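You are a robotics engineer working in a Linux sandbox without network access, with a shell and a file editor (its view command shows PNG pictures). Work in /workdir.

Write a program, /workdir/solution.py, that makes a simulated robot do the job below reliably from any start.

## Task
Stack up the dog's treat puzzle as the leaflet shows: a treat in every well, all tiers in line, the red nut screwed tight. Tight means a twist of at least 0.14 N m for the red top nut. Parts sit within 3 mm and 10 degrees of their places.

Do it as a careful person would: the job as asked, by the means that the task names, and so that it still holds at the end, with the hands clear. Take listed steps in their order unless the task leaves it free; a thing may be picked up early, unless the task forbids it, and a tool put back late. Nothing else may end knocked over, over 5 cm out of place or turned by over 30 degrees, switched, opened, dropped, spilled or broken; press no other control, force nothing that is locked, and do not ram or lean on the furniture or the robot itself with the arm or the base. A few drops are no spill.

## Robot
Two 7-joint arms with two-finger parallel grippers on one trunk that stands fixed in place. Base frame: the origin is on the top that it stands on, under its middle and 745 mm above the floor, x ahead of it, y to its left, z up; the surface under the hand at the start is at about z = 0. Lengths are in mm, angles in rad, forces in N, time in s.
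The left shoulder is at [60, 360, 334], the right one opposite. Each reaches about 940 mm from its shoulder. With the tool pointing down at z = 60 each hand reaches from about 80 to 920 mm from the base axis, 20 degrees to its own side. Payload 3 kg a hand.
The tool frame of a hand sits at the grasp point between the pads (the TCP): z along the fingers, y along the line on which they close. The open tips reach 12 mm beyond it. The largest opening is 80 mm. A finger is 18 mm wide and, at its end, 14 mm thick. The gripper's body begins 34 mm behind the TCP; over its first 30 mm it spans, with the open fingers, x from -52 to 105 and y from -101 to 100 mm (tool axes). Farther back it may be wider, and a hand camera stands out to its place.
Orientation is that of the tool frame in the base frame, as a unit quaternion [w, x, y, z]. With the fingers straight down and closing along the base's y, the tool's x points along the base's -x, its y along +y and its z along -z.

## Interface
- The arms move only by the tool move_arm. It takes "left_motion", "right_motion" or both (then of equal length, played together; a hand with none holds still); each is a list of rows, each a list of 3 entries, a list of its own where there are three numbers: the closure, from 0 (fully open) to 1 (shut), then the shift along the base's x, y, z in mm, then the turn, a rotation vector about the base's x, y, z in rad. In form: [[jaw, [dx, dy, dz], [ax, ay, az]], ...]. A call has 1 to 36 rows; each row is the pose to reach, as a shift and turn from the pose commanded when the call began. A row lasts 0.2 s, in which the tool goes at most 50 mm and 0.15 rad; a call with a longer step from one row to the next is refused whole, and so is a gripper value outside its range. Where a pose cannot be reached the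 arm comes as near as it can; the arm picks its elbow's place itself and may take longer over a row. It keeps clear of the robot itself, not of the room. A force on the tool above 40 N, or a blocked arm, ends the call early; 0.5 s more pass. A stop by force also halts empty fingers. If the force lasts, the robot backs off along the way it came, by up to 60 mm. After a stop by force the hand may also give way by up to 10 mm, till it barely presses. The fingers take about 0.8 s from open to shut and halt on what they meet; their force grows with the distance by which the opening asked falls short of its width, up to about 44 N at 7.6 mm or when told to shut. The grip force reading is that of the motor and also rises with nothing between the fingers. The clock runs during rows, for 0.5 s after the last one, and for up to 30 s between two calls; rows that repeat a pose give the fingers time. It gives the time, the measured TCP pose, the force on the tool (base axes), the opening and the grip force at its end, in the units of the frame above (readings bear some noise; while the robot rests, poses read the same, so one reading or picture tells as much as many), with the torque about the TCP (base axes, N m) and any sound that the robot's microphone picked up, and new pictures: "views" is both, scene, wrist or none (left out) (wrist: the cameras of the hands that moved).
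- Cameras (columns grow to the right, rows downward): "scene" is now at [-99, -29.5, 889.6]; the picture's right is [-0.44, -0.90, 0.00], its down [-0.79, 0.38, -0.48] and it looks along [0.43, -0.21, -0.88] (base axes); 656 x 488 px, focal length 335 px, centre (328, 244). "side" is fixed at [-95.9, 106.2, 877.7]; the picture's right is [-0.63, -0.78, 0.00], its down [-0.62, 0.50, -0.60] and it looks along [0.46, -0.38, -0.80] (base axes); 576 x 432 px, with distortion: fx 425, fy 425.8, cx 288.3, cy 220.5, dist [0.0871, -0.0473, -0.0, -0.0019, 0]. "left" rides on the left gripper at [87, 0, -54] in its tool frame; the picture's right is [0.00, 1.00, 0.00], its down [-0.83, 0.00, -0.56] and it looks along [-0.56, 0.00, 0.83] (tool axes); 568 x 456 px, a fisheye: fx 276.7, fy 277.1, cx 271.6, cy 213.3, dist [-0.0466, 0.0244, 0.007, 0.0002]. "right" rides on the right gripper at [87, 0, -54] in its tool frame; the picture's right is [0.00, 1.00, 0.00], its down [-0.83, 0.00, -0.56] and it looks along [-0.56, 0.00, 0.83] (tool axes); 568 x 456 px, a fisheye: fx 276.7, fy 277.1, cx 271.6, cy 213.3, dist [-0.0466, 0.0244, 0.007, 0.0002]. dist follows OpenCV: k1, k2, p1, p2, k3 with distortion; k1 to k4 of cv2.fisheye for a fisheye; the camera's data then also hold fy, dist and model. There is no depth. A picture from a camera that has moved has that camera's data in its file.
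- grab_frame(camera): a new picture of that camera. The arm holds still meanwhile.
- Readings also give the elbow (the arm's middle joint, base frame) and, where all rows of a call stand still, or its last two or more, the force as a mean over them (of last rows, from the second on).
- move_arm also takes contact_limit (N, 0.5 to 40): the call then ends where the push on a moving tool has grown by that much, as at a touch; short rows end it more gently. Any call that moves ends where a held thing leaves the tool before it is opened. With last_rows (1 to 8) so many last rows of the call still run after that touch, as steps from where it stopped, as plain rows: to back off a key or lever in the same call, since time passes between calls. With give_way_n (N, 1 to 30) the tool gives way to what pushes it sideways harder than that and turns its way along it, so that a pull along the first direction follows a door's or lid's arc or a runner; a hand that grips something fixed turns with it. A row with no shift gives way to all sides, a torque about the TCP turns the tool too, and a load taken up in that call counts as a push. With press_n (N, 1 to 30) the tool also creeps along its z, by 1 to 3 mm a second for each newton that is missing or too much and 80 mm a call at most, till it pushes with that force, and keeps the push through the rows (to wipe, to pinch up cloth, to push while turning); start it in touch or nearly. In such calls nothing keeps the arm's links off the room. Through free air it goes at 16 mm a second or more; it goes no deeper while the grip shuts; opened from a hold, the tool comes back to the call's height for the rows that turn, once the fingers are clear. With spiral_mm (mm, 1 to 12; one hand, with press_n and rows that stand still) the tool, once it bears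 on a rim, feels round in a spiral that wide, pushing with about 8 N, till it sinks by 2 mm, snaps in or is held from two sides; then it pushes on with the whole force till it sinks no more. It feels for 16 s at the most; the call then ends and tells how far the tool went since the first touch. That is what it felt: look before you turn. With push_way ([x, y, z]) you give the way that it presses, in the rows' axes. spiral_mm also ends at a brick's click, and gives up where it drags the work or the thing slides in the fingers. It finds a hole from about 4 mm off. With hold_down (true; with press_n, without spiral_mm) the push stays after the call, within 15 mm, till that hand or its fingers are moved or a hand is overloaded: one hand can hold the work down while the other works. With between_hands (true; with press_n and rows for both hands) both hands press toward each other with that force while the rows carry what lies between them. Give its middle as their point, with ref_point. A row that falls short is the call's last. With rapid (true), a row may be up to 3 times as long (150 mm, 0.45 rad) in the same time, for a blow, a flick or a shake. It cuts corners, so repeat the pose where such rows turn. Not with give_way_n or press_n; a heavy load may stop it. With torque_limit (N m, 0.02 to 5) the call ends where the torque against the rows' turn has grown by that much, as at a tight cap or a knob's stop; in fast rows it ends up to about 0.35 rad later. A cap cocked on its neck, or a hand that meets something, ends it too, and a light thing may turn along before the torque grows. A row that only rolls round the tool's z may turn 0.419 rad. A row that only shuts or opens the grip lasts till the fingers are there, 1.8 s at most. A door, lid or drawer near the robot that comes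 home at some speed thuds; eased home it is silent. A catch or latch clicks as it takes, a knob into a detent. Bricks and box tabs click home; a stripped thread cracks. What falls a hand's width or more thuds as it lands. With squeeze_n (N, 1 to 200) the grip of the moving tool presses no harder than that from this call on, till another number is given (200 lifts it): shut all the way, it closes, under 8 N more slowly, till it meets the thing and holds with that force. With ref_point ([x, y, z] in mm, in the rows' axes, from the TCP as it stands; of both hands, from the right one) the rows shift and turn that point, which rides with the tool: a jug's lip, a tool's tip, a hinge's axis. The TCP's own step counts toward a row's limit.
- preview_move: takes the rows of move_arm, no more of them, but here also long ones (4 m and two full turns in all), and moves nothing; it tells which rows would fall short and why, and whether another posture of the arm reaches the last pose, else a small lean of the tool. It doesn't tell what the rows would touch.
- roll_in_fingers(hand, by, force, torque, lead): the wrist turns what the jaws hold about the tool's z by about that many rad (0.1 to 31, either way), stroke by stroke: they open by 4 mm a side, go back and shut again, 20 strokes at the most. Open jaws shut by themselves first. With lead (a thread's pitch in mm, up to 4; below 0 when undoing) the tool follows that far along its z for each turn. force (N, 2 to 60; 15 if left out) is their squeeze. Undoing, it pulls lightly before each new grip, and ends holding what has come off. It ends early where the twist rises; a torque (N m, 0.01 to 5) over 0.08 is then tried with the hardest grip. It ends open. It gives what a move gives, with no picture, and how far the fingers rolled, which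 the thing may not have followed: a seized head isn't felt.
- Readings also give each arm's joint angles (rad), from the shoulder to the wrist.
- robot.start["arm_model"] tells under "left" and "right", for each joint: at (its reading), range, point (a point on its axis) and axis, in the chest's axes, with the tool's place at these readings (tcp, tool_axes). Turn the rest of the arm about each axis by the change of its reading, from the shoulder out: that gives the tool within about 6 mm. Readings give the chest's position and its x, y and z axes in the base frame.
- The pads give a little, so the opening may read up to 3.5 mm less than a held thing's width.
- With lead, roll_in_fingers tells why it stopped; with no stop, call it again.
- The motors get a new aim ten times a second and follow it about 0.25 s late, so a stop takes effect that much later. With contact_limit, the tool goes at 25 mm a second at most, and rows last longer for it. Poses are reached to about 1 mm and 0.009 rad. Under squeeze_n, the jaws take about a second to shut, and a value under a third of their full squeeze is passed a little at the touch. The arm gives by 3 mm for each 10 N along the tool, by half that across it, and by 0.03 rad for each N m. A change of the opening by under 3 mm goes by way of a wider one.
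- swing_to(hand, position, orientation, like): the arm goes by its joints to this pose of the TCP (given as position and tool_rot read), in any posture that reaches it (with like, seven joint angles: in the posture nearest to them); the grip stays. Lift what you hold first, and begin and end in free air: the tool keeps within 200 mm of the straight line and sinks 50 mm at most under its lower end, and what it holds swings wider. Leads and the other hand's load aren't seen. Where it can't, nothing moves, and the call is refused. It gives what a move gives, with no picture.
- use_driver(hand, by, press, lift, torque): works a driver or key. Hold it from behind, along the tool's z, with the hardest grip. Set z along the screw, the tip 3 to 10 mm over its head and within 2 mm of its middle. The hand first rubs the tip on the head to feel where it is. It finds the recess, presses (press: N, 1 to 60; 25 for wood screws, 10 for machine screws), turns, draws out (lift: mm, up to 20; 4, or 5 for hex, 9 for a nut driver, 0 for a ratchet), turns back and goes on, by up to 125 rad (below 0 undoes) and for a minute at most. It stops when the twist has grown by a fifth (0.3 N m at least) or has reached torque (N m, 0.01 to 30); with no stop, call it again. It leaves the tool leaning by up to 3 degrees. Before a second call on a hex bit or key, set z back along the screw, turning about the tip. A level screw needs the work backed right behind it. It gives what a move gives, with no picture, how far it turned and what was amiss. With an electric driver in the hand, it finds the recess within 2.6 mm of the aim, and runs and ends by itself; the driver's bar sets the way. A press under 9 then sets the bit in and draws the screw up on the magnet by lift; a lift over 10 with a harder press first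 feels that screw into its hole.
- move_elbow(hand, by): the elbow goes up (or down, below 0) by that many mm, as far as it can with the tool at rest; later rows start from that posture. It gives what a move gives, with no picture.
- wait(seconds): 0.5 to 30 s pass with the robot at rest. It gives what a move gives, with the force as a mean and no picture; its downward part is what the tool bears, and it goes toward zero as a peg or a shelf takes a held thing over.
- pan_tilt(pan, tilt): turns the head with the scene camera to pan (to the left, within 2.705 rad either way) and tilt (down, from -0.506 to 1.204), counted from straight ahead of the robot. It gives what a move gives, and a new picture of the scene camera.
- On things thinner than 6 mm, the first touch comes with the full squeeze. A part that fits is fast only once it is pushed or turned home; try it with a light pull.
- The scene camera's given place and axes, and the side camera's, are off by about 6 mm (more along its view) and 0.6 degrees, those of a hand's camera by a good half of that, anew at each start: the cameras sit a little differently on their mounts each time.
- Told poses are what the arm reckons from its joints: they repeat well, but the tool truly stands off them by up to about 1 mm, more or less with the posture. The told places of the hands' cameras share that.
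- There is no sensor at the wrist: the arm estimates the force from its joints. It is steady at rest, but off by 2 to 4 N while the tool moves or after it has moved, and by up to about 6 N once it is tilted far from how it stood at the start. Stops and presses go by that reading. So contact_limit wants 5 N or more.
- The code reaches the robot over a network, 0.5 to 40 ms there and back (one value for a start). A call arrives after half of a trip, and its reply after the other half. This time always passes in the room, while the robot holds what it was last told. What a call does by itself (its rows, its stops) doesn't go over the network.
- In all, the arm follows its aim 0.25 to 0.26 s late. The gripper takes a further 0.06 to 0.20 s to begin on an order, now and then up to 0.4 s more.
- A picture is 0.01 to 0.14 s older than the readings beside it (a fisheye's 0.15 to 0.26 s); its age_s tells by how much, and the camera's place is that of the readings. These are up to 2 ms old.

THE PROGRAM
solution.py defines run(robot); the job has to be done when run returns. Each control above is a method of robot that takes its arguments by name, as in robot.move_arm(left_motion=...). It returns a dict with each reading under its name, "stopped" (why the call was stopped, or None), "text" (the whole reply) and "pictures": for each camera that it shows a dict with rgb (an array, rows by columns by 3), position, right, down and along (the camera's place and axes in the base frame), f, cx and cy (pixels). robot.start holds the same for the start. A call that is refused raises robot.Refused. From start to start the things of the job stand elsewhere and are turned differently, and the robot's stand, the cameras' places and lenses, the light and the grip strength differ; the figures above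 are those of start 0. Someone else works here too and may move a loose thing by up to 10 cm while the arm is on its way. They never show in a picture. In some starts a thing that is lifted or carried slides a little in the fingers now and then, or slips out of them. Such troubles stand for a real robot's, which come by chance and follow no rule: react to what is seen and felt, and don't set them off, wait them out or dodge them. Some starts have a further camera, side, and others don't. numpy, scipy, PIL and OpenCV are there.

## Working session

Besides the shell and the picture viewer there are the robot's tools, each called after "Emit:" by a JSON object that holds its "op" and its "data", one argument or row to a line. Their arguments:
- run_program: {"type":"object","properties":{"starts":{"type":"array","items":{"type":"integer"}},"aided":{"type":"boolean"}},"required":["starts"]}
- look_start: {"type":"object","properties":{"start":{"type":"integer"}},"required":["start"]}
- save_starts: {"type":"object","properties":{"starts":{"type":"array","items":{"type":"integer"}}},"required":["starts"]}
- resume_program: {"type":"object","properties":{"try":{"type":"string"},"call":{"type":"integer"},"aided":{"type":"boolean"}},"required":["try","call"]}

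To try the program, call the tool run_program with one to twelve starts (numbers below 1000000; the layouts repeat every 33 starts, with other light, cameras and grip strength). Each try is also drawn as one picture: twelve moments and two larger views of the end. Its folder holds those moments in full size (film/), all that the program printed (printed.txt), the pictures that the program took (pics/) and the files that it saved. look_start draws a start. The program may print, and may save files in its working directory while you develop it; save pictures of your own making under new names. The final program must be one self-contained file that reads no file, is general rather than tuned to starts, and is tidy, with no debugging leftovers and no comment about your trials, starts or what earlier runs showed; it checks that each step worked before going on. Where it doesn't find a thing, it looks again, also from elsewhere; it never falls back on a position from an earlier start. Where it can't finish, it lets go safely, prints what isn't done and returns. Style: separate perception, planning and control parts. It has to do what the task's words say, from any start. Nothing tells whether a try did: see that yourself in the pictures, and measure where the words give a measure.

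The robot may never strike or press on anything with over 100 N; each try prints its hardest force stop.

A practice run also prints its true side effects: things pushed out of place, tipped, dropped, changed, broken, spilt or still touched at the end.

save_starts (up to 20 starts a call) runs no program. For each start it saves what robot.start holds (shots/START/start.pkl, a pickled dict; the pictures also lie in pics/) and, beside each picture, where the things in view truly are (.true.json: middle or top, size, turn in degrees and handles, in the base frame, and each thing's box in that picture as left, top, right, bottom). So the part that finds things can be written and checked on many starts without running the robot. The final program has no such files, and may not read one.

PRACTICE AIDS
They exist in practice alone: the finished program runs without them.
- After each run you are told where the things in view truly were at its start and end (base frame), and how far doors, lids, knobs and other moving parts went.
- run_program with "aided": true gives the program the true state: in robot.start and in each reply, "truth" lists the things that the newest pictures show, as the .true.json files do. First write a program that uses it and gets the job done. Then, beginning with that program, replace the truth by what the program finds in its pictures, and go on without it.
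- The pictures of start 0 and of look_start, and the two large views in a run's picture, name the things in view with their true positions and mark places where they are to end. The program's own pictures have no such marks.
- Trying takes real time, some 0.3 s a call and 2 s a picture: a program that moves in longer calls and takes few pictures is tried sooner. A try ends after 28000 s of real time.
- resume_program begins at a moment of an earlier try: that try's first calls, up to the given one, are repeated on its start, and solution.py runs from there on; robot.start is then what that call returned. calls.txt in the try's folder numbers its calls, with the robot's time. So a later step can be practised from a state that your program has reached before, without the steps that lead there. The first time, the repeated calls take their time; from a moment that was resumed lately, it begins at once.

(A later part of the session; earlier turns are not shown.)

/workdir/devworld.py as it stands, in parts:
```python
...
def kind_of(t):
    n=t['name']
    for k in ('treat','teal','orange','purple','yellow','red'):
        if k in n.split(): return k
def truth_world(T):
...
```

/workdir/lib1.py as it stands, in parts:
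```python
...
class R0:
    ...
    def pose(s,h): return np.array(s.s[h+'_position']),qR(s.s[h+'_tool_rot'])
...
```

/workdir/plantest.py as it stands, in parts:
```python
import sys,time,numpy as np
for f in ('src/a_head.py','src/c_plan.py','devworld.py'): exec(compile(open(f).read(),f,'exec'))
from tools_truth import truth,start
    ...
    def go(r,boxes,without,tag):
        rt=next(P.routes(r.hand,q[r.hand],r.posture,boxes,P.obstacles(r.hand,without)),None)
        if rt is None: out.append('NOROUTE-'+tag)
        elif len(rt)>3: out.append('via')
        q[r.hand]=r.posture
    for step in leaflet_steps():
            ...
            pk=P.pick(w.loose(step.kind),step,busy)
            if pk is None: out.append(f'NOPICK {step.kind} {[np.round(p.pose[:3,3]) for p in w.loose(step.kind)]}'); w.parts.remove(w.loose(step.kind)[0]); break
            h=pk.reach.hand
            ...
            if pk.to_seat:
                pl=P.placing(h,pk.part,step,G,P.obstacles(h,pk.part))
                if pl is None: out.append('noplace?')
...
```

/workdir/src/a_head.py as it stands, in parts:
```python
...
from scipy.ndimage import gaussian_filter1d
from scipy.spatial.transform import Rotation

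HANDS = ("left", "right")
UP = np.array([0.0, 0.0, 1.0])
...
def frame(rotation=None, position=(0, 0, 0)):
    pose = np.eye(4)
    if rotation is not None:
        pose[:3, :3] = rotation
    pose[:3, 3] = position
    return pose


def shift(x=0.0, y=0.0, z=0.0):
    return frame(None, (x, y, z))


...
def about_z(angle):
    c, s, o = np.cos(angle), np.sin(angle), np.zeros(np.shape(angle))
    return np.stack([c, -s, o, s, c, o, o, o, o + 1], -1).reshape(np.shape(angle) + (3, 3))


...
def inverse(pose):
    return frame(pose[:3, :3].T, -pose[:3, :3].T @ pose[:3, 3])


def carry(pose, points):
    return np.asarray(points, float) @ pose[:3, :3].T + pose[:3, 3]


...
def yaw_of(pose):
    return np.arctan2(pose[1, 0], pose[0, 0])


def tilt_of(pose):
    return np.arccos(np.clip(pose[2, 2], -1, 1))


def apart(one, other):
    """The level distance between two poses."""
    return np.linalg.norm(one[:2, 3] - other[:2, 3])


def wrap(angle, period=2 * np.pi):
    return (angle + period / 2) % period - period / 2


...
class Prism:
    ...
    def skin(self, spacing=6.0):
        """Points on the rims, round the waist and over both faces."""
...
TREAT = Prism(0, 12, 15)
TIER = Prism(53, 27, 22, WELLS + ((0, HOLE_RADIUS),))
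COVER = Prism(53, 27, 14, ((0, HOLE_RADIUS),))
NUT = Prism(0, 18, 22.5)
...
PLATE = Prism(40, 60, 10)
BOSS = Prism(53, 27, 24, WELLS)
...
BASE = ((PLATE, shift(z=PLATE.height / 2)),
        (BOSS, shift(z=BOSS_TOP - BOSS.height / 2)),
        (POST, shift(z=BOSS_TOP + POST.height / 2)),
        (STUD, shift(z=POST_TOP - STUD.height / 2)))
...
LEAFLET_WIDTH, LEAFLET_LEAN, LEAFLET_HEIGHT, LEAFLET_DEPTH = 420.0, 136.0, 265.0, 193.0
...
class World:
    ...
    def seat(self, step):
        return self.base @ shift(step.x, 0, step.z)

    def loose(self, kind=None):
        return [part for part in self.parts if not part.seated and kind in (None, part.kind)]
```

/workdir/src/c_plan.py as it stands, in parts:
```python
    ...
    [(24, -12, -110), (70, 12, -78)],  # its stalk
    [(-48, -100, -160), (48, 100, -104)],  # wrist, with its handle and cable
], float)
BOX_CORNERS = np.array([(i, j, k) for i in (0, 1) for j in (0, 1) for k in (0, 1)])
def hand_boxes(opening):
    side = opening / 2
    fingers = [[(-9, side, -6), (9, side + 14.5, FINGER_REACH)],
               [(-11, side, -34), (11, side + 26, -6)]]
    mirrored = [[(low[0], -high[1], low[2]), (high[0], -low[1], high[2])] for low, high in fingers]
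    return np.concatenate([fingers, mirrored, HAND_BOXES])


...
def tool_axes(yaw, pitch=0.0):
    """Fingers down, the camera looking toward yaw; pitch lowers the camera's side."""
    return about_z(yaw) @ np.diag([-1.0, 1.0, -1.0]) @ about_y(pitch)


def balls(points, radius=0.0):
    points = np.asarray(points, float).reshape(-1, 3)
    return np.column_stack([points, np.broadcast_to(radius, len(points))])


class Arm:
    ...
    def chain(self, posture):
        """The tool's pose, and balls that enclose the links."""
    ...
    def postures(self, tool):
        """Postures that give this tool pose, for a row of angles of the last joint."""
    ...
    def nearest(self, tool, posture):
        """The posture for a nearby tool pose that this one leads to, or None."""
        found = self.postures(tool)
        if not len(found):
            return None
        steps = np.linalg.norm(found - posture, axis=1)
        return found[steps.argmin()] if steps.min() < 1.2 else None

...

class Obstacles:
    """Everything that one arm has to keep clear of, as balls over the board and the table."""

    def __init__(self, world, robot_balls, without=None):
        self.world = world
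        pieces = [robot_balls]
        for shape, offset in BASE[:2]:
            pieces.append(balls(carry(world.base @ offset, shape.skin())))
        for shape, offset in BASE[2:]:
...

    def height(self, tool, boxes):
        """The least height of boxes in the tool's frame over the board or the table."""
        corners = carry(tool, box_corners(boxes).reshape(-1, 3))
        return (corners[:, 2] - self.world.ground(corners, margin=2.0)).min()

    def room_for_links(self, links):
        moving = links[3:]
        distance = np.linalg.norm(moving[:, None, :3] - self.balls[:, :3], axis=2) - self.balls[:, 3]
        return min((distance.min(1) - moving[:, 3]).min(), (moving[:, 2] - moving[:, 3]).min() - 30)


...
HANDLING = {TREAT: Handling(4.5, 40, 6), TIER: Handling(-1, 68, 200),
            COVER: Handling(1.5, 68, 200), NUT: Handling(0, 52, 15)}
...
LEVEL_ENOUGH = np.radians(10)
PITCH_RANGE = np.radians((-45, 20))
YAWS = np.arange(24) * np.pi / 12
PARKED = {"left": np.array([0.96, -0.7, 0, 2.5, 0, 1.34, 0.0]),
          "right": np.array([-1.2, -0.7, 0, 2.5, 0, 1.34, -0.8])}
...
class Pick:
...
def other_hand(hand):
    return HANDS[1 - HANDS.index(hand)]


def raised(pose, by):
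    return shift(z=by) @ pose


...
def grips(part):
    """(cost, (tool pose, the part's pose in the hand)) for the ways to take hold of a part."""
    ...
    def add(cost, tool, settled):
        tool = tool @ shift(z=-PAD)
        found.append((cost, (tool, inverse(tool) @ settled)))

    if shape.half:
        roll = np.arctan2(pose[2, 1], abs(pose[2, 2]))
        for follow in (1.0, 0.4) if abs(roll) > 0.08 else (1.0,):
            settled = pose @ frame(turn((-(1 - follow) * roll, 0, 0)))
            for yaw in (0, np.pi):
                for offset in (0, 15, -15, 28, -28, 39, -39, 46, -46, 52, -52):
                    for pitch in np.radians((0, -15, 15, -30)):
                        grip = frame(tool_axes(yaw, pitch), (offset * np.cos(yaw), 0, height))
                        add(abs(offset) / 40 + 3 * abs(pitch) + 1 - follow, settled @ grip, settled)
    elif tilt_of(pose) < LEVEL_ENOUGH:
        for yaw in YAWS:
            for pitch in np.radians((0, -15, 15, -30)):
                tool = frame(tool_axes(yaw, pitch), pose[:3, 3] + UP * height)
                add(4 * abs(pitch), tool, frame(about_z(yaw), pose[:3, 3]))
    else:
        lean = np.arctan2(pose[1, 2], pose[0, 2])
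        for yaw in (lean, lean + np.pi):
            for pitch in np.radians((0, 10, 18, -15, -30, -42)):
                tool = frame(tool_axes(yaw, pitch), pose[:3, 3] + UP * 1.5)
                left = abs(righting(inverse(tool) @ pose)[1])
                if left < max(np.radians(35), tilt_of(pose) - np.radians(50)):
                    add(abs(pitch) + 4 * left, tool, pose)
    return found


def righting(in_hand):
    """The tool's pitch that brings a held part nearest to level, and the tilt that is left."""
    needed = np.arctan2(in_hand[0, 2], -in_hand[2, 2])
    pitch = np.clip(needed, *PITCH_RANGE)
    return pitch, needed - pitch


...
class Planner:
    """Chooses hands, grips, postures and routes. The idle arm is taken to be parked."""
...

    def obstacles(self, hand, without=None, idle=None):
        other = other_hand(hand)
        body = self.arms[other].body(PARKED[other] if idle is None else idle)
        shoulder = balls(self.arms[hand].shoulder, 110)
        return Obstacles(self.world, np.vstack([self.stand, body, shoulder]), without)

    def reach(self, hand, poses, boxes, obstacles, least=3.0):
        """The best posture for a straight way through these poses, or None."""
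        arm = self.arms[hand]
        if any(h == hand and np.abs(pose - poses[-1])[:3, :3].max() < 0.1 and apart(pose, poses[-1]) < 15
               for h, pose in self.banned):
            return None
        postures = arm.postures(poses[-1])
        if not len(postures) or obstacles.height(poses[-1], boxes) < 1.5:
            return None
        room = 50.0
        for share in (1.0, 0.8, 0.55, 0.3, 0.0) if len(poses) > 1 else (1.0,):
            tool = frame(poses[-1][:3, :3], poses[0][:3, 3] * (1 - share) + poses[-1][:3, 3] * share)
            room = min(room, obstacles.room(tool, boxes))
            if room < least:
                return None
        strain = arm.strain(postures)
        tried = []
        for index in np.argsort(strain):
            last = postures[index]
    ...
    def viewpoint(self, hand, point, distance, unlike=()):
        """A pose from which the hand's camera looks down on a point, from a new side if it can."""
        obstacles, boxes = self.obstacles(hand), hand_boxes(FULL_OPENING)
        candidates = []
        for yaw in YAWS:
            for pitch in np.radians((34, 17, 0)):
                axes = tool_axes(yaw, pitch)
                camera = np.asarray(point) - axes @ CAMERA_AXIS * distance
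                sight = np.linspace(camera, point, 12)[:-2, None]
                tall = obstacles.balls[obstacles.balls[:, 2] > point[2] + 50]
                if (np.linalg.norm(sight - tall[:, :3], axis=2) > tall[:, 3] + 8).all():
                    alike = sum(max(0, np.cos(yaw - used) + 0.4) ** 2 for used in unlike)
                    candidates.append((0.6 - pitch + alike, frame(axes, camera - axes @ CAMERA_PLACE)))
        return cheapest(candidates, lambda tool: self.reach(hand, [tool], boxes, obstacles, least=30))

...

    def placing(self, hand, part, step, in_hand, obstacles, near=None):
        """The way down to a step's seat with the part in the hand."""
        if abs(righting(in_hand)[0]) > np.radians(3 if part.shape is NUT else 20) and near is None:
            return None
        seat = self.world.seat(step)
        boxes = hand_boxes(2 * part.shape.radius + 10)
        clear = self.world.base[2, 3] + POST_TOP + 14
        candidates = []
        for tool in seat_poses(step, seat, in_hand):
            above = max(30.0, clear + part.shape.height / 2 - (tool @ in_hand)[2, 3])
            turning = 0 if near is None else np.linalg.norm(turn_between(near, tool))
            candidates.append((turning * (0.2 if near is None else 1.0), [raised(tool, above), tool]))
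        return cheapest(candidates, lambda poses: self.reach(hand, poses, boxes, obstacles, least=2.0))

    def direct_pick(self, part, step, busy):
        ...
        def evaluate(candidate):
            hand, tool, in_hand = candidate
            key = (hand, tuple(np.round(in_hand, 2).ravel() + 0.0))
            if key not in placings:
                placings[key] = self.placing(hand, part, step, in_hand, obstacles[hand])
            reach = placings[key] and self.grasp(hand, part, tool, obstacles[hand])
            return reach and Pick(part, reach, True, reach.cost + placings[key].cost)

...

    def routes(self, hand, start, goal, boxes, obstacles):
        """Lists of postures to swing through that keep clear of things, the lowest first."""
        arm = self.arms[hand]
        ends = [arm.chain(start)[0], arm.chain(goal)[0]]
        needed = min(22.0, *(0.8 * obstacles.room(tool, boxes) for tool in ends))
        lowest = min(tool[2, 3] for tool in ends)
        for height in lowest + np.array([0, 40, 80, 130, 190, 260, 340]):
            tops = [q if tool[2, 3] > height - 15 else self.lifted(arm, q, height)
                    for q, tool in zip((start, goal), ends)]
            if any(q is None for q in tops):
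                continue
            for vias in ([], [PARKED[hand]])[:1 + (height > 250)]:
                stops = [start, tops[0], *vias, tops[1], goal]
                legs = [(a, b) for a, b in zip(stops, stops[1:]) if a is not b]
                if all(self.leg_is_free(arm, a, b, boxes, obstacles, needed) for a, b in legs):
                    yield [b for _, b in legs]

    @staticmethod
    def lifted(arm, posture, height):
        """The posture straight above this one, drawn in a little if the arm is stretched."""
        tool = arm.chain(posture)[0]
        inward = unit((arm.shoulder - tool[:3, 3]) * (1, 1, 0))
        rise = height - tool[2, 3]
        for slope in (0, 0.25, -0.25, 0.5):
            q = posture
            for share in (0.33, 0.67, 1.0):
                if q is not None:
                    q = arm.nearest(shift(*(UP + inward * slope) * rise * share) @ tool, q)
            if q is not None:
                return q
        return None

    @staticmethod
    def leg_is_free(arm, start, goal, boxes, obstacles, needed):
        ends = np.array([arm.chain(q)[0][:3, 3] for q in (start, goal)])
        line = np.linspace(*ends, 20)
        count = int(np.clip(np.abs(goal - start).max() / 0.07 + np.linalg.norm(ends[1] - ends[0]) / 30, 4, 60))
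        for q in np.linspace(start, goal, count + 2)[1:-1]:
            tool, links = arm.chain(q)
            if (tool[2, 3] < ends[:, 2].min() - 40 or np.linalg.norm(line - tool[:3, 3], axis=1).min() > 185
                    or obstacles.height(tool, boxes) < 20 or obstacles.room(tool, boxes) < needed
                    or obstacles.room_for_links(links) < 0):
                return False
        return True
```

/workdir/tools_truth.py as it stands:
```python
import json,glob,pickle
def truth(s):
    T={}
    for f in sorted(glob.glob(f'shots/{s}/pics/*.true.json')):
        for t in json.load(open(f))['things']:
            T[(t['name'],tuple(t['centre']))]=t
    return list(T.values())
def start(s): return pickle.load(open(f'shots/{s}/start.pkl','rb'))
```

```bash
kill -- -$(cat /tmp/bash_jobs.1000/81208f5f2224/pid); cd /workdir && python3 - <<'E'
s=open('src/c_plan.py').read()
a=s.index('class Obstacles'); b=s.index('    def height(self')
s=s[:a]+'''def leaflet_balls():
    xs = np.linspace(-LEAFLET_WIDTH / 2, LEAFLET_WIDTH / 2, 29)
    sheet = [(x, LEAFLET_LEAN * t, LEAFLET_HEIGHT * t) for x in xs for t in np.linspace(0, 1, 21)]
    prop = [(x, y, z) for x in xs[[0, -1]] for y in np.linspace(20, LEAFLET_DEPTH, 10)
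            for z in np.arange(0, min(y / LEAFLET_LEAN, 0.9) * LEAFLET_HEIGHT, 25)]
    return np.array(sheet + prop)


class Obstacles:
    """Everything that one arm has to keep clear of, as balls over the board and the table."""
    PLENTY = 35.0
    SKINS = {shape: shape.skin() for shape in (TREAT, TIER, COVER, NUT, PLATE, BOSS)}
    LEAFLET = leaflet_balls()

    def __init__(self, world, robot_balls, without=None, stack=True):
        self.world = world
        tall = [robot_balls, balls(carry(world.leaflet, self.LEAFLET), 5)]
        for shape, offset in BASE[2:]:
            zs = np.arange(shape.height / 2 - shape.radius + 1, -shape.height / 2, -3.0)
            tall.append(balls(carry(world.base @ offset, np.outer(zs, UP)), shape.radius))
        solids = [(part.shape, part.pose) for part in world.parts
                  if part is not without and (stack or not part.seated)]
        if stack:
            solids += [(shape, world.base @ offset) for shape, offset in BASE[:2]]
        self.tall = np.vstack(tall)
        self.balls = np.vstack(tall + [balls(carry(pose, self.SKINS[shape])) for shape, pose in solids])

    def room(self, tool, boxes):
        """The least distance from boxes in the tool's frame to anything that stands on the table."""
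        local, radii = (self.balls[:, :3] - tool[:3, 3]) @ tool[:3, :3], self.balls[:, 3]
        out = np.maximum(boxes[:, 0].min(0) - local, local - boxes[:, 1].max(0))
        near = np.maximum(np.maximum(out[:, 0], out[:, 1]), out[:, 2]) < radii + self.PLENTY
        local = local[near].T[:, None]
        out = np.maximum(np.maximum(boxes[:, 0].T[..., None] - local, local - boxes[:, 1].T[..., None]), 0)
        return (np.sqrt((out * out).sum(0).min(0)) - radii[near]).min(initial=self.PLENTY)

'''+s[b:]
s=s.replace('''        distance = np.linalg.norm(moving[:, None, :3] - self.balls[:, :3], axis=2) - self.balls[:, 3]
        return min((distance.min(1) - moving[:, 3]).min(), (moving[:, 2] - moving[:, 3]).min() - 30)''','''        distance = cdist(moving[:, :3], self.tall[:, :3]) - self.tall[:, 3]
        return min((distance.min(1) - moving[:, 3]).min(), (moving[:, 2] - moving[:, 3]).min() - 50)''')
s=s.replace('''    def obstacles(self, hand, without=None, idle=None):''','''    def obstacles(self, hand, without=None, idle=None, stack=True):''')
s=s.replace('''shoulder]), without)''','''shoulder]), without, stack)''')
s=s.replace("        room = 50.0\n","        room = obstacles.PLENTY\n")
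s=s.replace('''                tall = obstacles.balls[obstacles.balls[:, 2] > point[2] + 50]
                if (np.linalg.norm(sight - tall[:, :3], axis=2) > tall[:, 3] + 8).all():''','''                if (cdist(sight, obstacles.tall[:, :3]) > obstacles.tall[:, 3] + 5).all():''')
s=s.replace("sight = np.linspace(camera, point, 12)[:-2, None]","sight = np.linspace(camera, point, 12)[:7]")
s=s.replace("def placing(self, hand, part, step, in_hand, obstacles, near=None):","def placing(self, hand, part, step, in_hand, near=None):")
s=s.replace('''        seat = self.world.seat(step)
        boxes =''','''        seat, obstacles = self.world.seat(step), self.obstacles(hand, part, stack=False)
        boxes =''')
s=s.replace("self.placing(hand, part, step, in_hand, obstacles[hand])","self.placing(hand, part, step, in_hand)")
s=s.replace("[:150]:","[:60]:")
open('src/c_plan.py','w').write(s)
h=open('src/a_head.py').read()
h=h.replace("from scipy.spatial.transform","from scipy.spatial.distance import cdist\nfrom scipy.spatial.transform")
open('src/a_head.py','w').write(h)
t=open('plantest.py').read()
t=t.replace("P.placing(h,pk.part,step,G,P.obstacles(h,pk.part))","P.placing(h,pk.part,step,G)")
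open('plantest.py','w').write(t)
E
export OMP_NUM_THREADS=1; timeout 300 python3 -m cProfile -s cumtime plantest.py '[0,2]' | head -40 | cut -c1-400
```

```text
0 6s l l [teal [ 665. -424.] r p-21 c0.1 > r p-15 c0.7 x27] l NOROUTE-pick NOROUTE-place l l l r l r NOPICK treat [array([ 98., -61.,   8.])] l l
2 5s l r r NOROUTE-place l l l NOROUTE-pick NOROUTE-place l r l r NOPICK treat [array([216.,  57.,  12.])] r [RELAY red [ 200. -274.] t0 l p15 c0.5 > l p15 c0.1] l
         8153719 function calls (8133769 primitive calls) in 11.966 seconds

   Ordered by: cumulative time

   ncalls  tottime  percall  cumtime  percall filename:lineno(function)
    405/1    0.006    0.000   11.967   11.967 {built-in method builtins.exec}
        1    0.003    0.003   11.967   11.967 plantest.py:1(<module>)
       27    0.001    0.000    8.650    0.320 c_plan.py:409(pick)
   797/69    0.012    0.000    8.462    0.123 c_plan.py:231(cheapest)
       39    0.006    0.000    7.789    0.200 c_plan.py:381(direct_pick)
     5300    0.095    0.000    7.775    0.001 c_plan.py:313(reach)
     2860    0.026    0.000    7.329    0.003 c_plan.py:388(evaluate)
     8554    2.165    0.000    5.222    0.001 c_plan.py:70(postures)
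      803    0.018    0.000    4.519    0.006 c_plan.py:367(placing)
     2205    0.004    0.000    3.916    0.002 c_plan.py:379(<lambda>)
     3088    0.010    0.000    3.906    0.001 c_plan.py:363(grasp)
     3254    0.023    0.000    2.041    0.001 c_plan.py:104(nearest)
       62    0.001    0.000    1.991    0.032 plantest.py:8(go)
  141/140    0.000    0.000    1.947    0.014 {built-in method builtins.next}
      119    0.004    0.000    1.945    0.016 c_plan.py:477(routes)
    13560    1.422    0.000    1.702    0.000 c_plan.py:161(room)
     9198    0.392    0.000    1.691    0.000 c_plan.py:53(chain)
    94636    0.785    0.000    1.661    0.000 a_head.py:49(about_y)
      704    0.000    0.000    1.653    0.002 {built-in method builtins.all}
      364    0.001    0.000    1.652    0.005 c_plan.py:491(<genexpr>)
      218    0.031    0.000    1.652    0.008 c_plan.py:509(leg_is_free)
   228066    1.272    0.000    1.585    0.000 shape_base.py:380(stack)
       57    0.003    0.000    1.486    0.026 __init__.py:1(<module>)
    88978    0.624    0.000    1.451    0.000 a_head.py:44(about_z)
30208/26206    0.009    0.000    0.972    0.000 {built-in method builtins.min}
     6003    0.009    0.000    0.959    0.000 c_plan.py:340(<genexpr>)
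   141306    0.950    0.000    0.950    0.000 {method 'reduce' of 'numpy.ufunc' objects}
       13    0.001    0.000    0.879    0.068 c_plan.py:399(any_pick)
     1008    0.001    0.000    0.778    0.001 c_plan.py:402(evaluate)
    93998    0.044    0.000    0.760    0.000 {method 'min' of 'numpy.ndarray' objects}
    93998    0.025    0.000    0.716    0.000 _methods.py:45(_amin)
     8554    0.110    0.000    0.676    0.000 c_plan.py:95(slack)
    490/5    0.003    0.000    0.576    0.115 <frozen importlib._bootstrap>:1349(_find_and_load)
```

```bash
cd /workdir && cat > dbgplan.py <<'E'
def why_route(P,hand,start,goal,boxes,obs):
    arm=P.arms[hand]; np.set_printoptions(precision=2,suppress=True,linewidth=200)
    print(' route',hand,start,goal,arm.chain(start)[0][:3,3],arm.chain(goal)[0][:3,3])
    for height in (200,300):
        tops=[q if arm.chain(q)[0][2,3]>height-15 else P.lifted(arm,q,height) for q in (start,goal)]
        if any(t is None for t in tops): print('  nolift',height,[t is None for t in tops]); continue
        for a,b in ((start,tops[0]),tuple(tops),(tops[1],goal)):
            ends=np.array([arm.chain(q)[0][:3,3] for q in (a,b)]); line=np.linspace(*ends,20); M=[]
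            for q in np.linspace(a,b,30):
                T,L=arm.chain(q); M.append((T[2,3]-ends[:,2].min(),-np.linalg.norm(line-T[:3,3],axis=1).min(),obs.height(T,boxes),obs.room(T,boxes),obs.room_for_links(L)))
            print('  ',height,np.min(M,0))
def why_pick(P,part):
    np.set_printoptions(precision=2,suppress=True,linewidth=200)
    for hand in HANDS:
        obs=P.obstacles(hand,part); bx=hand_boxes(HANDLING[part.shape].opening); arm=P.arms[hand]; R=[]
        for c,(T,G) in grips(part):
            Q=arm.postures(T); lr=max([obs.room_for_links(arm.chain(q)[1]) for q in Q[::5]],default=-99)
            R.append((min(obs.room(raised(T,z),bx) for z in (0,17,38,60,85)),obs.height(T,bx),len(Q),lr,np.degrees(np.arcsin(-T[2,0])),np.degrees(yaw_of(T)),G[0,3]))
        R=np.array(R); k=np.argsort(-np.minimum(np.minimum(R[:,0],R[:,3]),R[:,1]+2))[:3]
        print(' pick',hand,part.kind,part.pose[:3,3],'(room,height,nQ,linkroom,pitch,yaw,off)'); print(R[k])
E
python3 - <<'E'
t=open('/workdir/plantest.py').read()
t=t.replace("'devworld.py')","'devworld.py','dbgplan.py')")
t=t.replace("        if rt is None: out.append('NOROUTE-'+tag)","        if rt is None:\n            out.append('NOROUTE-'+tag)\n            if len(sys.argv)>2: why_route(P,r.hand,q[r.hand],r.posture,boxes,P.obstacles(r.hand,without))")
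t=t.replace("            if pk is None: out","            if pk is None and len(sys.argv)>2: why_pick(P,w.loose(step.kind)[0])\n            if pk is None: out")
open('/workdir/plantest.py','w').write(t)
E
export OMP_NUM_THREADS=1; timeout 300 python3 plantest.py '[0,2]' v | cut -c1-300
```

```text
 route left [ 1.13  0.47  0.02  1.85 -0.01  0.82  1.04] [ 1.44  0.42  0.05  2.25  0.02  0.21 -0.11] [ 319.52 -227.52  171.  ] [ 109.   -227.93  104.73]
   200 [  0.    -0.78 149.    35.    42.  ]
   200 [ -1.2  -13.8  172.52 -33.63  17.73]
   200 [ 0.   -3.5  90.81 12.56 17.73]
   300 [  0.    -4.87 149.    35.    42.  ]
   300 [  0.   -13.74 274.14 -47.35  -4.92]
   300 [  0.   -11.27  90.81 -32.35  -7.56]
 route left [ 1.44  0.42  0.05  2.25  0.02  0.21 -0.11] [ 1.1   1.09 -0.04  0.72  0.09  1.58 -2.93] [ 109.   -227.93  104.73] [ 395.84 -304.04  170.73]
   200 [ 0.   -3.5  79.05 12.56 17.73]
   200 [  0.   -57.02 164.32 -17.41 -13.1 ]
   200 [  0.    -0.82 135.05  35.    42.  ]
   300 [  0.   -11.27  79.05 -32.35  -7.56]
   300 [  0.   -42.64 264.32 -32.35  -6.56]
   300 [  0.    -4.99 135.05  35.    42.  ]
 pick left treat [ 98.  -61.    7.5] (room,height,nQ,linkroom,pitch,yaw,off)
[[  7.68  -2.5   88.    42.    30.   -45.     2.25]
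 [  5.68  -2.5   87.    42.    30.   -30.     2.25]
 [ 11.31  -2.5   89.    42.    30.   -60.     2.25]]
 pick right treat [ 98.  -61.    7.5] (room,height,nQ,linkroom,pitch,yaw,off)
[[  7.68  -2.5  159.    42.    30.   -45.     2.25]
 [  5.68  -2.5  217.    42.    30.   -30.     2.25]
 [ 11.31  -2.5  163.    42.    30.   -60.     2.25]]
0 6s l l [teal [ 665. -424.] r p-21 c0.1 > r p-15 c0.7 x27] l NOROUTE-pick NOROUTE-place l l l r l r NOPICK treat [array([ 98., -61.,   8.])] l l
 route left [1.2  0.9  0.04 1.3  0.28 0.99 1.33] [ 0.92  0.4   0.23  2.07 -0.09  0.42 -3.27] [ 273.   -350.46  104.73] [ 319.02 -225.51  170.73]
   200 [ 0.   -2.98 79.01 20.54 21.76]
   200 [ -2.63 -22.27 161.88  20.54  42.  ]
   200 [  0.    -0.8  135.01  33.95  42.  ]
   300 [ 0.   -9.04 79.01 11.37 21.83]
   300 [  0.   -22.04 264.16  18.85  42.  ]
   300 [  0.    -5.61 135.01  33.95  42.  ]
 route left [ 1.11  0.73 -0.    1.41  0.    1.    0.32] [ 1.49  0.38  0.03  2.21 -0.02  0.55 -0.83] [ 384.58 -292.58  169.  ] [  91. -192.  105.]
   200 [  0.    -0.83 147.    35.    42.  ]
   200 [  0.   -30.17 178.   -34.75 -11.  ]
   200 [  0.    -3.45  93.   -19.26 -11.01]
   300 [  0.    -4.85 147.    35.    42.  ]
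   300 [  0.   -30.09 278.   -28.42 -28.43]
   300 [  0.   -11.55  93.   -26.14 -32.66]
 route left [ 1.49  0.38  0.03  2.21 -0.02  0.55 -0.83] [ 1.13  0.47  0.03  1.85 -0.02  0.82 -2.41] [  91. -192.  105.] [ 319.52 -227.52  171.  ]
   200 [  0.    -3.45  85.   -19.26 -11.01]
   200 [  0.   -14.72 170.   -25.98 -10.2 ]
   200 [  0.    -0.78 141.    35.    42.  ]
   300 [  0.   -11.55  85.   -26.14 -32.66]
   300 [  0.   -14.56 270.   -12.57 -28.43]
   300 [  0.    -4.87 141.    35.    42.  ]
 pick left treat [216.  57.  12.] (room,height,nQ,linkroom,pitch,yaw,off)
[[  0.92   8.   241.    42.   -10.   -39.    -0.26]
 [ -1.47   6.91 185.    42.   -18.   -39.    -0.46]
 [ -4.12 -15.81  89.    34.83  42.   141.     1.  ]]
 pick right treat [216.  57.  12.] (room,height,nQ,linkroom,pitch,yaw,off)
[[  0.92   8.   103.    42.   -10.   -39.    -0.26]
 [ -1.47   6.91 108.    42.   -18.   -39.    -0.46]
 [ -4.12 -15.81  54.    34.83  42.   141.     1.  ]]
2 4s l r r NOROUTE-place l l l NOROUTE-pick NOROUTE-place l r l r NOPICK treat [array([216.,  57.,  12.])] r [RELAY red [ 200. -274.] t0 l p15 c0.5 > l p15 c0.1] l
```

```bash
cd /workdir && python3 - <<'E'
s=open('src/c_plan.py').read()
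s=s.replace("pitch lowers the camera's side","pitch lifts the camera's side")
s=s.replace("PITCH_RANGE = np.radians((-45, 20))","PITCH_RANGE = np.radians((-20, 45))")
s=s.replace("np.radians((0, -15, 15, -30))","np.radians((0, 15, -15, 30))")
s=s.replace("np.radians((0, 10, 18, -15, -30, -42))","np.radians((0, -10, -18, 15, 30, 42))")
s=s.replace('''    [(-48, -100, -160), (48, 100, -104)],  # wrist, with its handle and cable
''','''    [(-44, -44, -170), (44, 44, -104)],  # wrist
    [(-28, -100, -160), (28, 100, -104)],  # its handle and cable
''')
s=s.replace('''        for yaw in (lean, lean + np.pi):
            for pitch''','''        for yaw in lean + np.radians((0, 180, 15, -15, 165, 195, 28, -28, 152, 208)):
            askew = wrap(lean - yaw, np.pi)
            settled = frame(about_z(-askew) @ pose[:3, :3], pose[:3, 3])
            for pitch''')
s=s.replace('''                left = abs(righting(inverse(tool) @ pose)[1])''','''                left = abs(righting(inverse(tool) @ settled)[1])''')
s=s.replace("add(abs(pitch) + 4 * left, tool, pose)","add(abs(pitch) + 4 * left + 5 * abs(askew), tool, settled)")
a=s.index("    def routes("); b=s.index("    @staticmethod\n    def leg_is_free")
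s=s[:a]+'''    def routes(self, hand, start, goal, boxes, obstacles):
        """Lists of postures to swing through that keep clear of things, the lowest first."""
        arm = self.arms[hand]
        ends = [arm.chain(start)[0], arm.chain(goal)[0]]
        needed = [min(20.0, 0.7 * obstacles.room(tool, boxes)) for tool in ends]
        known = {}

        def exit_of(end, height, aside):
            """The posture that a free leg leads to from one end, with the tool turned as it is there."""
            rise = max(0.0, height - ends[end][2, 3])
            key = (end, round(rise), aside)
            if key not in known:
                posture = first = (start, goal)[end]
                if rise > 15 or any(aside):
                    for share in (0.33, 0.67, 1.0):
                        if posture is not None:
                            posture = arm.nearest(shift(*np.multiply((*aside, rise), share)) @ ends[end], posture)
                    if posture is not None and not self.leg_is_free(arm, first, posture, boxes, obstacles, needed[end]):
                        posture = None
                known[key] = posture
            return known[key]

        asides = [(0, 0)] + [(round(far * np.cos(a)), round(far * np.sin(a)))
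                             for far in (90, 170) for a in np.arange(6) * np.pi / 3]
        heights = min(tool[2, 3] for tool in ends) + np.array([0, 40, 80, 130, 190, 260, 340])
        choices = [(height + 1.2 * (np.hypot(*out) + np.hypot(*back)) + 300 * via, height, out, back, via)
                   for height in heights for out in asides for back in asides for via in (False, True)]
        tried = set()
        for _, height, out, back, via in sorted(choices):
            tops = exit_of(0, height, out), exit_of(1, height, back)
            key = (id(tops[0]), id(tops[1]), via)
            if tops[0] is None or tops[1] is None or key in tried:
                continue
            tried.add(key)
            middle = [tops[0], *[PARKED[hand]] * via, tops[1]]
            if all(self.leg_is_free(arm, a, b, boxes, obstacles, min(needed)) for a, b in zip(middle, middle[1:])):
                stops = [start, *middle, goal]
                yield [b for a, b in zip(stops, stops[1:]) if a is not b]
            if len(tried) > 600:
                return

'''+s[b:]
s=s.replace('''        for q in np.linspace(start, goal, count + 2)[1:-1]:
''','''        postures = np.linspace(start, goal, count + 2)[1:-1]
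        for q in (*postures[::4], *np.delete(postures, np.s_[::4], 0)):
''')
open('src/c_plan.py','w').write(s)
t=open('plantest.py').read()
t=t.replace("arcsin(-T[2,0])","arcsin(T[2,0])").replace("            if len(sys.argv)>2: why_route(P,r.hand,q[r.hand],r.posture,boxes,P.obstacles(r.hand,without))\n","")
open('plantest.py','w').write(t)
t=open('dbgplan.py').read().replace("arcsin(-T[2,0])","arcsin(T[2,0])"); open('dbgplan.py','w').write(t)
E
export OMP_NUM_THREADS=1; (timeout 400 python3 plantest.py 'range(0,17)' > /tmp/p1.txt 2>&1 & timeout 400 python3 plantest.py 'range(17,33)' > /tmp/p2.txt 2>&1; wait); cat /tmp/p1.txt /tmp/p2.txt | sed 's/\. / /g; s/\.\]/]/g' | cut -c1-330
```

```text
0 5s l l [teal [ 665 -424] r p21 c0.1 > r p15 c0.7 x27] l l l l r l r NOPICK treat [array([ 98., -61.,   8])] l l
1 4s l r r l l l l l l l l r [RELAY red [ 403 -460] t24 r p15 c0.4 > r p39 c0.1] l
2 6s l r r l l l l r l r [RELAY treat [216  57] t90 r p-18 c0.8 > r p45 c1.0] l r [RELAY red [ 200 -274] t0 l p-15 c0.5 > l p-15 c0.1] l
3 4s l l [teal [ 680 -409] r p21 c0.1 > r p15 c0.7 x27] r l l l l l [RELAY treat [ 445 -505] t30 r p0 c0.1 > NOLAY] [RELAY treat [ 97 -72] t33 l p42 c1.0 > l p12 c0.1] l r l
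4 5s l r r l l l l r l l l r l
5 6s l r [teal [ 690 -411] r p20 c0.1 > r p15 c0.7 x27] l l l l l l [RELAY treat [ 624 -461] t90 r p-18 c0.1 > r p45 c1.0] l [RELAY treat [ 383 -449] t90 r p-18 c1.5 > r p45 c1.0] l r l
6 6s l r NOPICK teal [array([ 453., -544.,   11])] l l l [treat [ 364 -425] r p15 c0.9 > r p15 c1.3 x-1] NOPICK treat [array([ 578., -495.,   13]), array([ 547., -530.,   12]), array([125., -36.,   8])] l [RELAY treat [ 547 -530] t30 r p15 c0.0 > r p44 c1.0] l NOPICK treat [array([125., -36.,   8])] r l
7 4s l r r l l l l r l l l r l
8 4s l r r l l l l l NOROUTE-pick NOROUTE-place [purple [ 207 -325] r p15 c3.8 > r p15 c0.7 x38] l [RELAY treat [ 467 -527] t30 r p15 c0.5 > NOLAY] r l
9 4s l l [teal [ 700 -406] r p18 c0.0 > r p15 c0.7 x27] l r l l l l NOPICK treat [array([ 244., -306.,    8]), array([ 209., -276.,   12])] NOPICK treat [array([ 209., -276.,   12])] r r
10 5s l r r r r NOPICK orange [array([ 516., -165.,   21])] r l l l l r r
11 5s l l r l r l l r l l r r l
12 6s l l r l r l r [RELAY treat [156  -6] t90 l p-18 c0.4 > l p45 c0.9] l l NOPICK treat [array([ 235., -294.,    8]), array([ 268., -329.,    8])] l r l
13 4s l r [teal [ 685 -420] r p19 c0.0 > r p15 c0.7 x27] l r [orange [ 233 -332] l p-2 c2.4 > l p0 c0.0 x39] l r l l l r l
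14 3s l r r l l l l l l l NOPICK treat [array([ 208., -270.,   12])] r r
15 5s l r r l r l l r l l [RELAY treat [  99 -168] t90 l p-18 c0.4 > l p45 c2.2] l l r
16 4s l l r l r l l l l [RELAY treat [ 325 -388] t90 r p-18 c2.0 > r p45 c1.1] l NOPICK treat [array([ 485., -543.,   12])] r r
17 5s l r [teal [ 659 -455] r p20 c0.1 > r p15 c0.7 x27] l l l l l l r r l [RELAY red [ 225 -303] t0 l p15 c0.2 > l p15 c0.1] l
18 7s l l r l l l l l l [treat [ 439 -500] r p15 c1.9 > r p15 c0.9 x-1] [RELAY treat [ 397 -466] t90 r p-18 c1.2 > r p45 c1.1] l r [RELAY red [ 189 -274] t0 l p-15 c0.2 > l p-15 c0.1] l
19 6s l r r l l [RELAY orange [ 209 -315] t0 l p30 c1.6 > l p30 c0.4] NOROUTE-lay l l r l r NOPICK treat [array([144.,  -5.,   8])] r l
20 8s l r r l l l l [RELAY treat [228  59] t33 r p15 c0.5 > NOLAY] l [RELAY treat [ 662 -425] t90 r p-18 c0.1 > r p45 c1.1] l [RELAY treat [148 -12] t0 l p30 c1.4 > l p30 c0.2] l r r
21 4s l l r l r NOPICK orange [array([ 293., -102.,   21])] l l l l [RELAY treat [204  34] t37 l p30 c0.1 > l p-7 c0.1] l r l
22 4s l l [teal [ 604 -466] r p21 c0.1 > r p15 c0.7 x27] l l l l l l r l r [RELAY red [ 324 -380] t25 l p0 c0.6 > l p24 c0.1] l
23 6s l l r l l l l l l l NOPICK treat [array([121.,  45.,   8])] l l
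24 5s l l [teal [ 680 -400] r p22 c0.1 > r p15 c0.7 x27] l l l l r l l NOPICK treat [array([133.,   6.,   8])] r [red [ 348 -444] r p0 c3.5 > r p0 c2.0 x0]
25 5s l r r l r l l r l l [RELAY treat [ 577 -503] t90 r p-18 c0.1 > r p45 c1.3] l r l
26 5s l r r l r l l r l [RELAY treat [  77 -146] t90 l p-18 c1.1 > l p45 c2.2] l NOPICK treat [array([128., -33.,  12])] NOPICK yellow [array([ 558., -233.,   17])] [RELAY red [207  38] t25 l p15 c0.4 > l p40 c0.4] l
27 4s l r r l l l l l l l l r l
28 4s l r r l r l l l l l NOPICK treat [array([106., -58.,  12])] r l
29 12s l l NOROUTE-place [teal [ 545 -438] r p15 c0.8 > r p15 c2.6 x27] NOROUTE-park l r l [RELAY treat [ 434 -600] t0 r p0 c0.0 > r p0 c0.9] l [treat [ 277 -490] r p15 c2.6 > r p15 c1.3 x-1] l [RELAY treat [ 222 -481] t0 r p-15 c2.6 > r p-15 c0.3] l NOPICK treat [array([ 235., -445.,   12])] [yellow [ 481 -375] r p15 c0.1 > r p
30 4s l l r l l l l r l l r l l
31 4s l l [teal [ 567 -510] r p21 c0.0 > r p15 c0.7 x27] r l l l l l l [RELAY treat [ 323 -384] t90 r p-18 c2.1 > r p45 c0.3] r NOPICK yellow [array([ 575., -227.,   17])] l
32 6s l r r l l l l r l [RELAY treat [ 540 -533] t39 r p-10 c0.0 > NOLAY] [RELAY treat [ 403 -472] t90 r p-18 c1.1 > r p45 c1.1] l r l
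```

```bash
cd /workdir && cat > dbgplan.py <<'E'
def why_pick(P,part):
    np.set_printoptions(precision=1,suppress=True,linewidth=200)
    for hand in HANDS:
        obs=P.obstacles(hand,part); bx=hand_boxes(HANDLING[part.shape].opening); arm=P.arms[hand]; R=[]; TT=[]
        for c,(T,G) in grips(part):
            Q=arm.postures(T); lr=max([obs.room_for_links(arm.chain(q)[1]) for q in Q[::5]],default=-99); Q2=arm.postures(raised(T,85))
            R.append((min(obs.room(raised(T,z),bx) for z in (0,17,38,60,85)),obs.height(T,bx),len(Q2),lr,np.degrees(np.arcsin(T[2,0])),np.degrees(yaw_of(T)),G[0,3])); TT.append(T)
        R=np.array(R); k=np.argsort(-np.minimum(np.minimum(R[:,0],R[:,3]),R[:,1]+2))[0]
        if R[k,3]==-99: continue
        T=TT[k]; w=min(((obs.room(raised(T,z),bx[i:i+1]),i,z) for z in (0,17,38,60,85) for i in range(len(bx))))
        L=carry(inverse(raised(T,w[2])),obs.balls[:,:3]); d=np.linalg.norm(np.maximum(np.maximum(bx[w[1],0]-L,L-bx[w[1],1]),0),axis=1)-obs.balls[:,3]
        print('  ',hand[0],part.kind,part.pose[:3,3],round(np.degrees(tilt_of(part.pose))),R[k],'box',w[1],'z',w[2],obs.balls[d.argmin()])
E
export OMP_NUM_THREADS=1; timeout 400 python3 plantest.py '[0,6,9,10,12,14,16,19,21,23,24,26,28,29,31]' v 2>&1 | grep '^  ' | cut -c1-200
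```

```text
   l treat [ 98.  -61.    7.5] 0 [ -2.8  -4.2  87.   37.7 -15.  -30.    1.2] box 5 z 17 [ 80.   0. 102.  32.]
   r treat [ 98.  -61.    7.5] 0 [ -2.8  -4.2  68.   37.7 -15.  -30.    1.2] box 5 z 17 [ 80.   0. 102.  32.]
   r teal [ 453. -544.   11.] 0 [  1.8  -1.5  87.   42.  -15.  -40.  -50.5] box 3 z 0 [ 542.2 -541.4   18.9    0. ]
   r treat [ 578. -495.   13.] 39 [  3.2   0.5  99.   42.    0.  109.2   0. ] box 2 z 0 [ 548.1 -518.1   11.6    0. ]
   l treat [125.  -36.    7.5] 0 [  -4.6   -6.    72.    42.    30.  -165.    -2.2] box 0 z 85 [ 80.   0. 102.  32.]
   r treat [125.  -36.    7.5] 0 [  -4.6   -6.   114.    42.    30.  -165.    -2.2] box 0 z 85 [ 80.   0. 102.  32.]
   l treat [ 244.  -306.     7.5] 0 [   0.2    0.5   25.    24.4  -15.  -105.     1.2] box 0 z 0 [ 212.4 -289.7   11.2    0. ]
   r treat [ 244.  -306.     7.5] 0 [ 12.2  -2.   76.   42.    0.  180.    0. ] box 0 z 0 [ 222.8 -278.9   11.2    0. ]
   l treat [ 209. -276.   12.] 90 [   1.6    1.1   35.     3.6  -10.  -106.     0.3] box 9 z 0 [  60.1 -360.   135.    72. ]
   r treat [ 209. -276.   12.] 90 [  -1.6    1.1    0.    -4.1  -10.  -119.     0.3] box 8 z 85 [  60.1 -360.   333.9  110. ]
   l orange [ 516. -165.   21.] 0 [ -5.   6.  53.  42.   0. -47.   0.] box 4 z 0 [573.6 -96.6  66.2   5. ]
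   r orange [ 516. -165.   21.] 0 [ -5.   6. 103.  42.   0. -47.   0.] box 4 z 0 [573.6 -96.6  66.2   5. ]
   l treat [ 235.  -294.     7.5] 0 [   1.7    5.8   32.     1.7  -15.  -135.     1.2] box 2 z 0 [ 260.5 -319.6   15.     0. ]
   r treat [ 235.  -294.     7.5] 0 [   1.7    8.    92.    39.4    0.  -135.     0. ] box 2 z 0 [ 260.5 -319.6   15.     0. ]
   l treat [ 208. -270.   12.] 90 [  2.1   6.9  85.   42.  -18.   43.    0.5] box 6 z 0 [ 302.7 -206.4   66.     0. ]
   r treat [ 208. -270.   12.] 90 [  2.1   6.9   0.   42.  -18.   43.    0.5] box 6 z 0 [ 302.7 -206.4   66.     0. ]
   r treat [ 485. -543.   12.] 33 [ 35.    1.1 109.   42.  -10.  -88.3   0.3] box 0 z 0 [ 508.5 -367.8   10.     0. ]
   l treat [144.   -5.    7.5] 0 [  0.5   4.   98.   42.   30.  120.   -2.3] box 2 z 85 [ 80.   0. 102.  32.]
   r treat [144.   -5.    7.5] 0 [  0.5   4.  197.   42.   30.  120.   -2.3] box 2 z 85 [ 80.   0. 102.  32.]
   l orange [ 293. -102.   21.] 0 [   0.6    2.    62.    42.    30.  -136.   -39.3] box 4 z 0 [ 331.2 -203.2   66.     0. ]
   r orange [ 293. -102.   21.] 0 [   0.6    2.   133.    42.    30.  -136.   -39.3] box 4 z 0 [ 331.2 -203.2   66.     0. ]
   l treat [121.   45.    7.5] 0 [ -3.   -4.2 106.   34.5  15.  180.   -1.2] box 6 z 0 [ 42.   0. 102.  32.]
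   r treat [121.   45.    7.5] 0 [ -3.   -4.2  77.   34.5  15.  180.   -1.2] box 6 z 0 [ 42.   0. 102.  32.]
   l treat [133.    6.    7.5] 0 [ -7.2   4.   94.   42.   30.  135.   -2.3] box 2 z 85 [ 80.   0. 102.  32.]
   r treat [133.    6.    7.5] 0 [ -7.2   4.  148.   42.   30.  135.   -2.3] box 2 z 85 [ 80.   0. 102.  32.]
   l treat [128. -33.  12.] 90 [-20.    1.1 178.   -0.9 -10.  119.    0.3] box 4 z 0 [ 80.   0. 102.  32.]
   r treat [128. -33.  12.] 90 [-20.    1.1  58.   -0.9 -10.  119.    0.3] box 4 z 0 [ 80.   0. 102.  32.]
   l yellow [ 558. -233.   17.] 0 [  2.6   4.5  59.   42.    0.  -43.   52. ] box 4 z 0 [ 613.8 -135.6   66.2    5. ]
   r yellow [ 558. -233.   17.] 0 [  2.6   4.5 107.   42.    0.  -43.   52. ] box 4 z 0 [ 613.8 -135.6   66.2    5. ]
   l treat [106. -58.  12.] 90 [  0.4   4.5  98.   34.8  42.  122.   -1. ] box 6 z 0 [ 80.   0. 102.  32.]
   r treat [106. -58.  12.] 90 [  0.4   4.5 178.   34.8  42.  122.   -1. ] box 6 z 0 [ 80.   0. 102.  32.]
   l treat [ 235. -445.   12.] 90 [  0.    6.9  42.   12.3 -18.   48.    0.5] box 6 z 0 [ 284.5 -372.7   55.     0. ]
   r treat [ 235. -445.   12.] 90 [  0.    8.   84.   42.  -10.   48.    0.3] box 6 z 0 [ 284.5 -372.7   66.     0. ]
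   l yellow [ 575. -227.   17.] 0 [ -5.    4.5  42.   42.    0.  127.    0. ] box 4 z 0 [ 637.8 -161.2   66.2    5. ]
   r yellow [ 575. -227.   17.] 0 [ -5.    4.5  99.   42.    0.  127.    0. ] box 4 z 0 [ 637.8 -161.2   66.2    5. ]
```

```bash
cd /workdir && cat > devlog.py <<'E'


# ---- development only ----
import pickle as _pickle, time as _time
class _Logged:
    def __init__(s,robot):
        s._r=robot; s.start=robot.start; s.Refused=robot.Refused; s.log=[('start',{},robot.start)]
    def __getattr__(s,name):
        f=getattr(s._r,name)
        def call(**k):
            try: o=f(**k)
            except s.Refused as e:
                s.log.append((name,k,('refused',str(e)))); print('   !refused',name,str(e)[:200]); raise
            s.log.append((name,k,o))
            if o.get('stopped'): print('   !',name,str(o['stopped'])[:150])
            return o
        return call
_run=run
def run(robot):
    r=_Logged(robot); t=_time.time()
    try: _run(r)
    finally:
        _pickle.dump(r.log,open('log.pkl','wb')); print('real',round(_time.time()-t),'s; began',round(t)%100000,'calls',len(r.log))
E
cat > collect.py <<'E'
def qpose(p,q): return frame(Rotation.from_quat([*q[1:],q[0]]).as_matrix(),p)
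def run(robot):
    S=[robot.start]; w=truth_world(robot.start['truth']); P=Planner(robot.start,w)
    post=lambda h:np.array(S[0][h+'_joint angles'])
    def go(h,goal):
        for k,rt in zip(range(3),P.routes(h,post(h),goal,hand_boxes(80),P.obstacles(h,idle=post(other_hand(h))))):
            try:
                for q in rt:
                    T=P.arms[h].chain(q)[0]; x,y,z,ww=Rotation.from_matrix(T[:3,:3]).as_quat(); t0=S[0]['clock']
                    S[0]=robot.swing_to(hand=h,position=T[:3,3].tolist(),orientation=[ww,x,y,z],like=q.tolist())
                    e=np.abs(post(h)-q).max()
                    if e>.15: print('  posture off',h,np.round(q,2),np.round(post(h),2))
                return True
            except robot.Refused: print('   ',h,np.round(post(h),2),np.round(q,2),np.round(T[:3,3]))
        print('no route',h); return False
    def look(h,pt,d,used):
        r=P.viewpoint(h,pt,d,used)
        if r is None: print('no view',h,np.round(pt)); return
        if go(h,r.posture):
            used.append(yaw_of(r.poses[0])+np.pi); S[0]=robot.wait(seconds=.5); o=robot.grab_frame(camera=h)
            for p in truth_world(o['truth']+[t for t in robot.start['truth'] if not kind_of(t)]).parts:
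                if all(apart(p.pose,k.pose)>15 for k in w.parts): w.parts.append(p)
    go('left',PARKED['left']); go('right',PARKED['right']); robot.grab_frame(camera='scene')
    for h,pts in (('right',[(230,-20),(110,-170),(40,0)]),('left',[(-40,-120),(-10,20),(-230,-20)])):
        used=[]
        for x,y in pts: look(h,carry(w.board,(x,y,0)),310,used)
        odd=[p for p in w.parts if (tilt_of(p.pose)>.1) and (np.linalg.norm(p.pose[:2,3]-(60,360))<760)==(h=='left')]
        odd=[p for p in odd if not p.shape.half][:2]+[p for p in odd if p.shape.half][:1]
        for p in odd:
            u=[]
            for k in range(1 if p.shape.half else 2): look(h,p.pose[:3,3],175,u)
        go(h,PARKED[h])
    print('clock',S[0]['clock'])
E
cat src/a_head.py src/c_plan.py devworld.py collect.py devlog.py > solution.py
```

```text
(no output)
```

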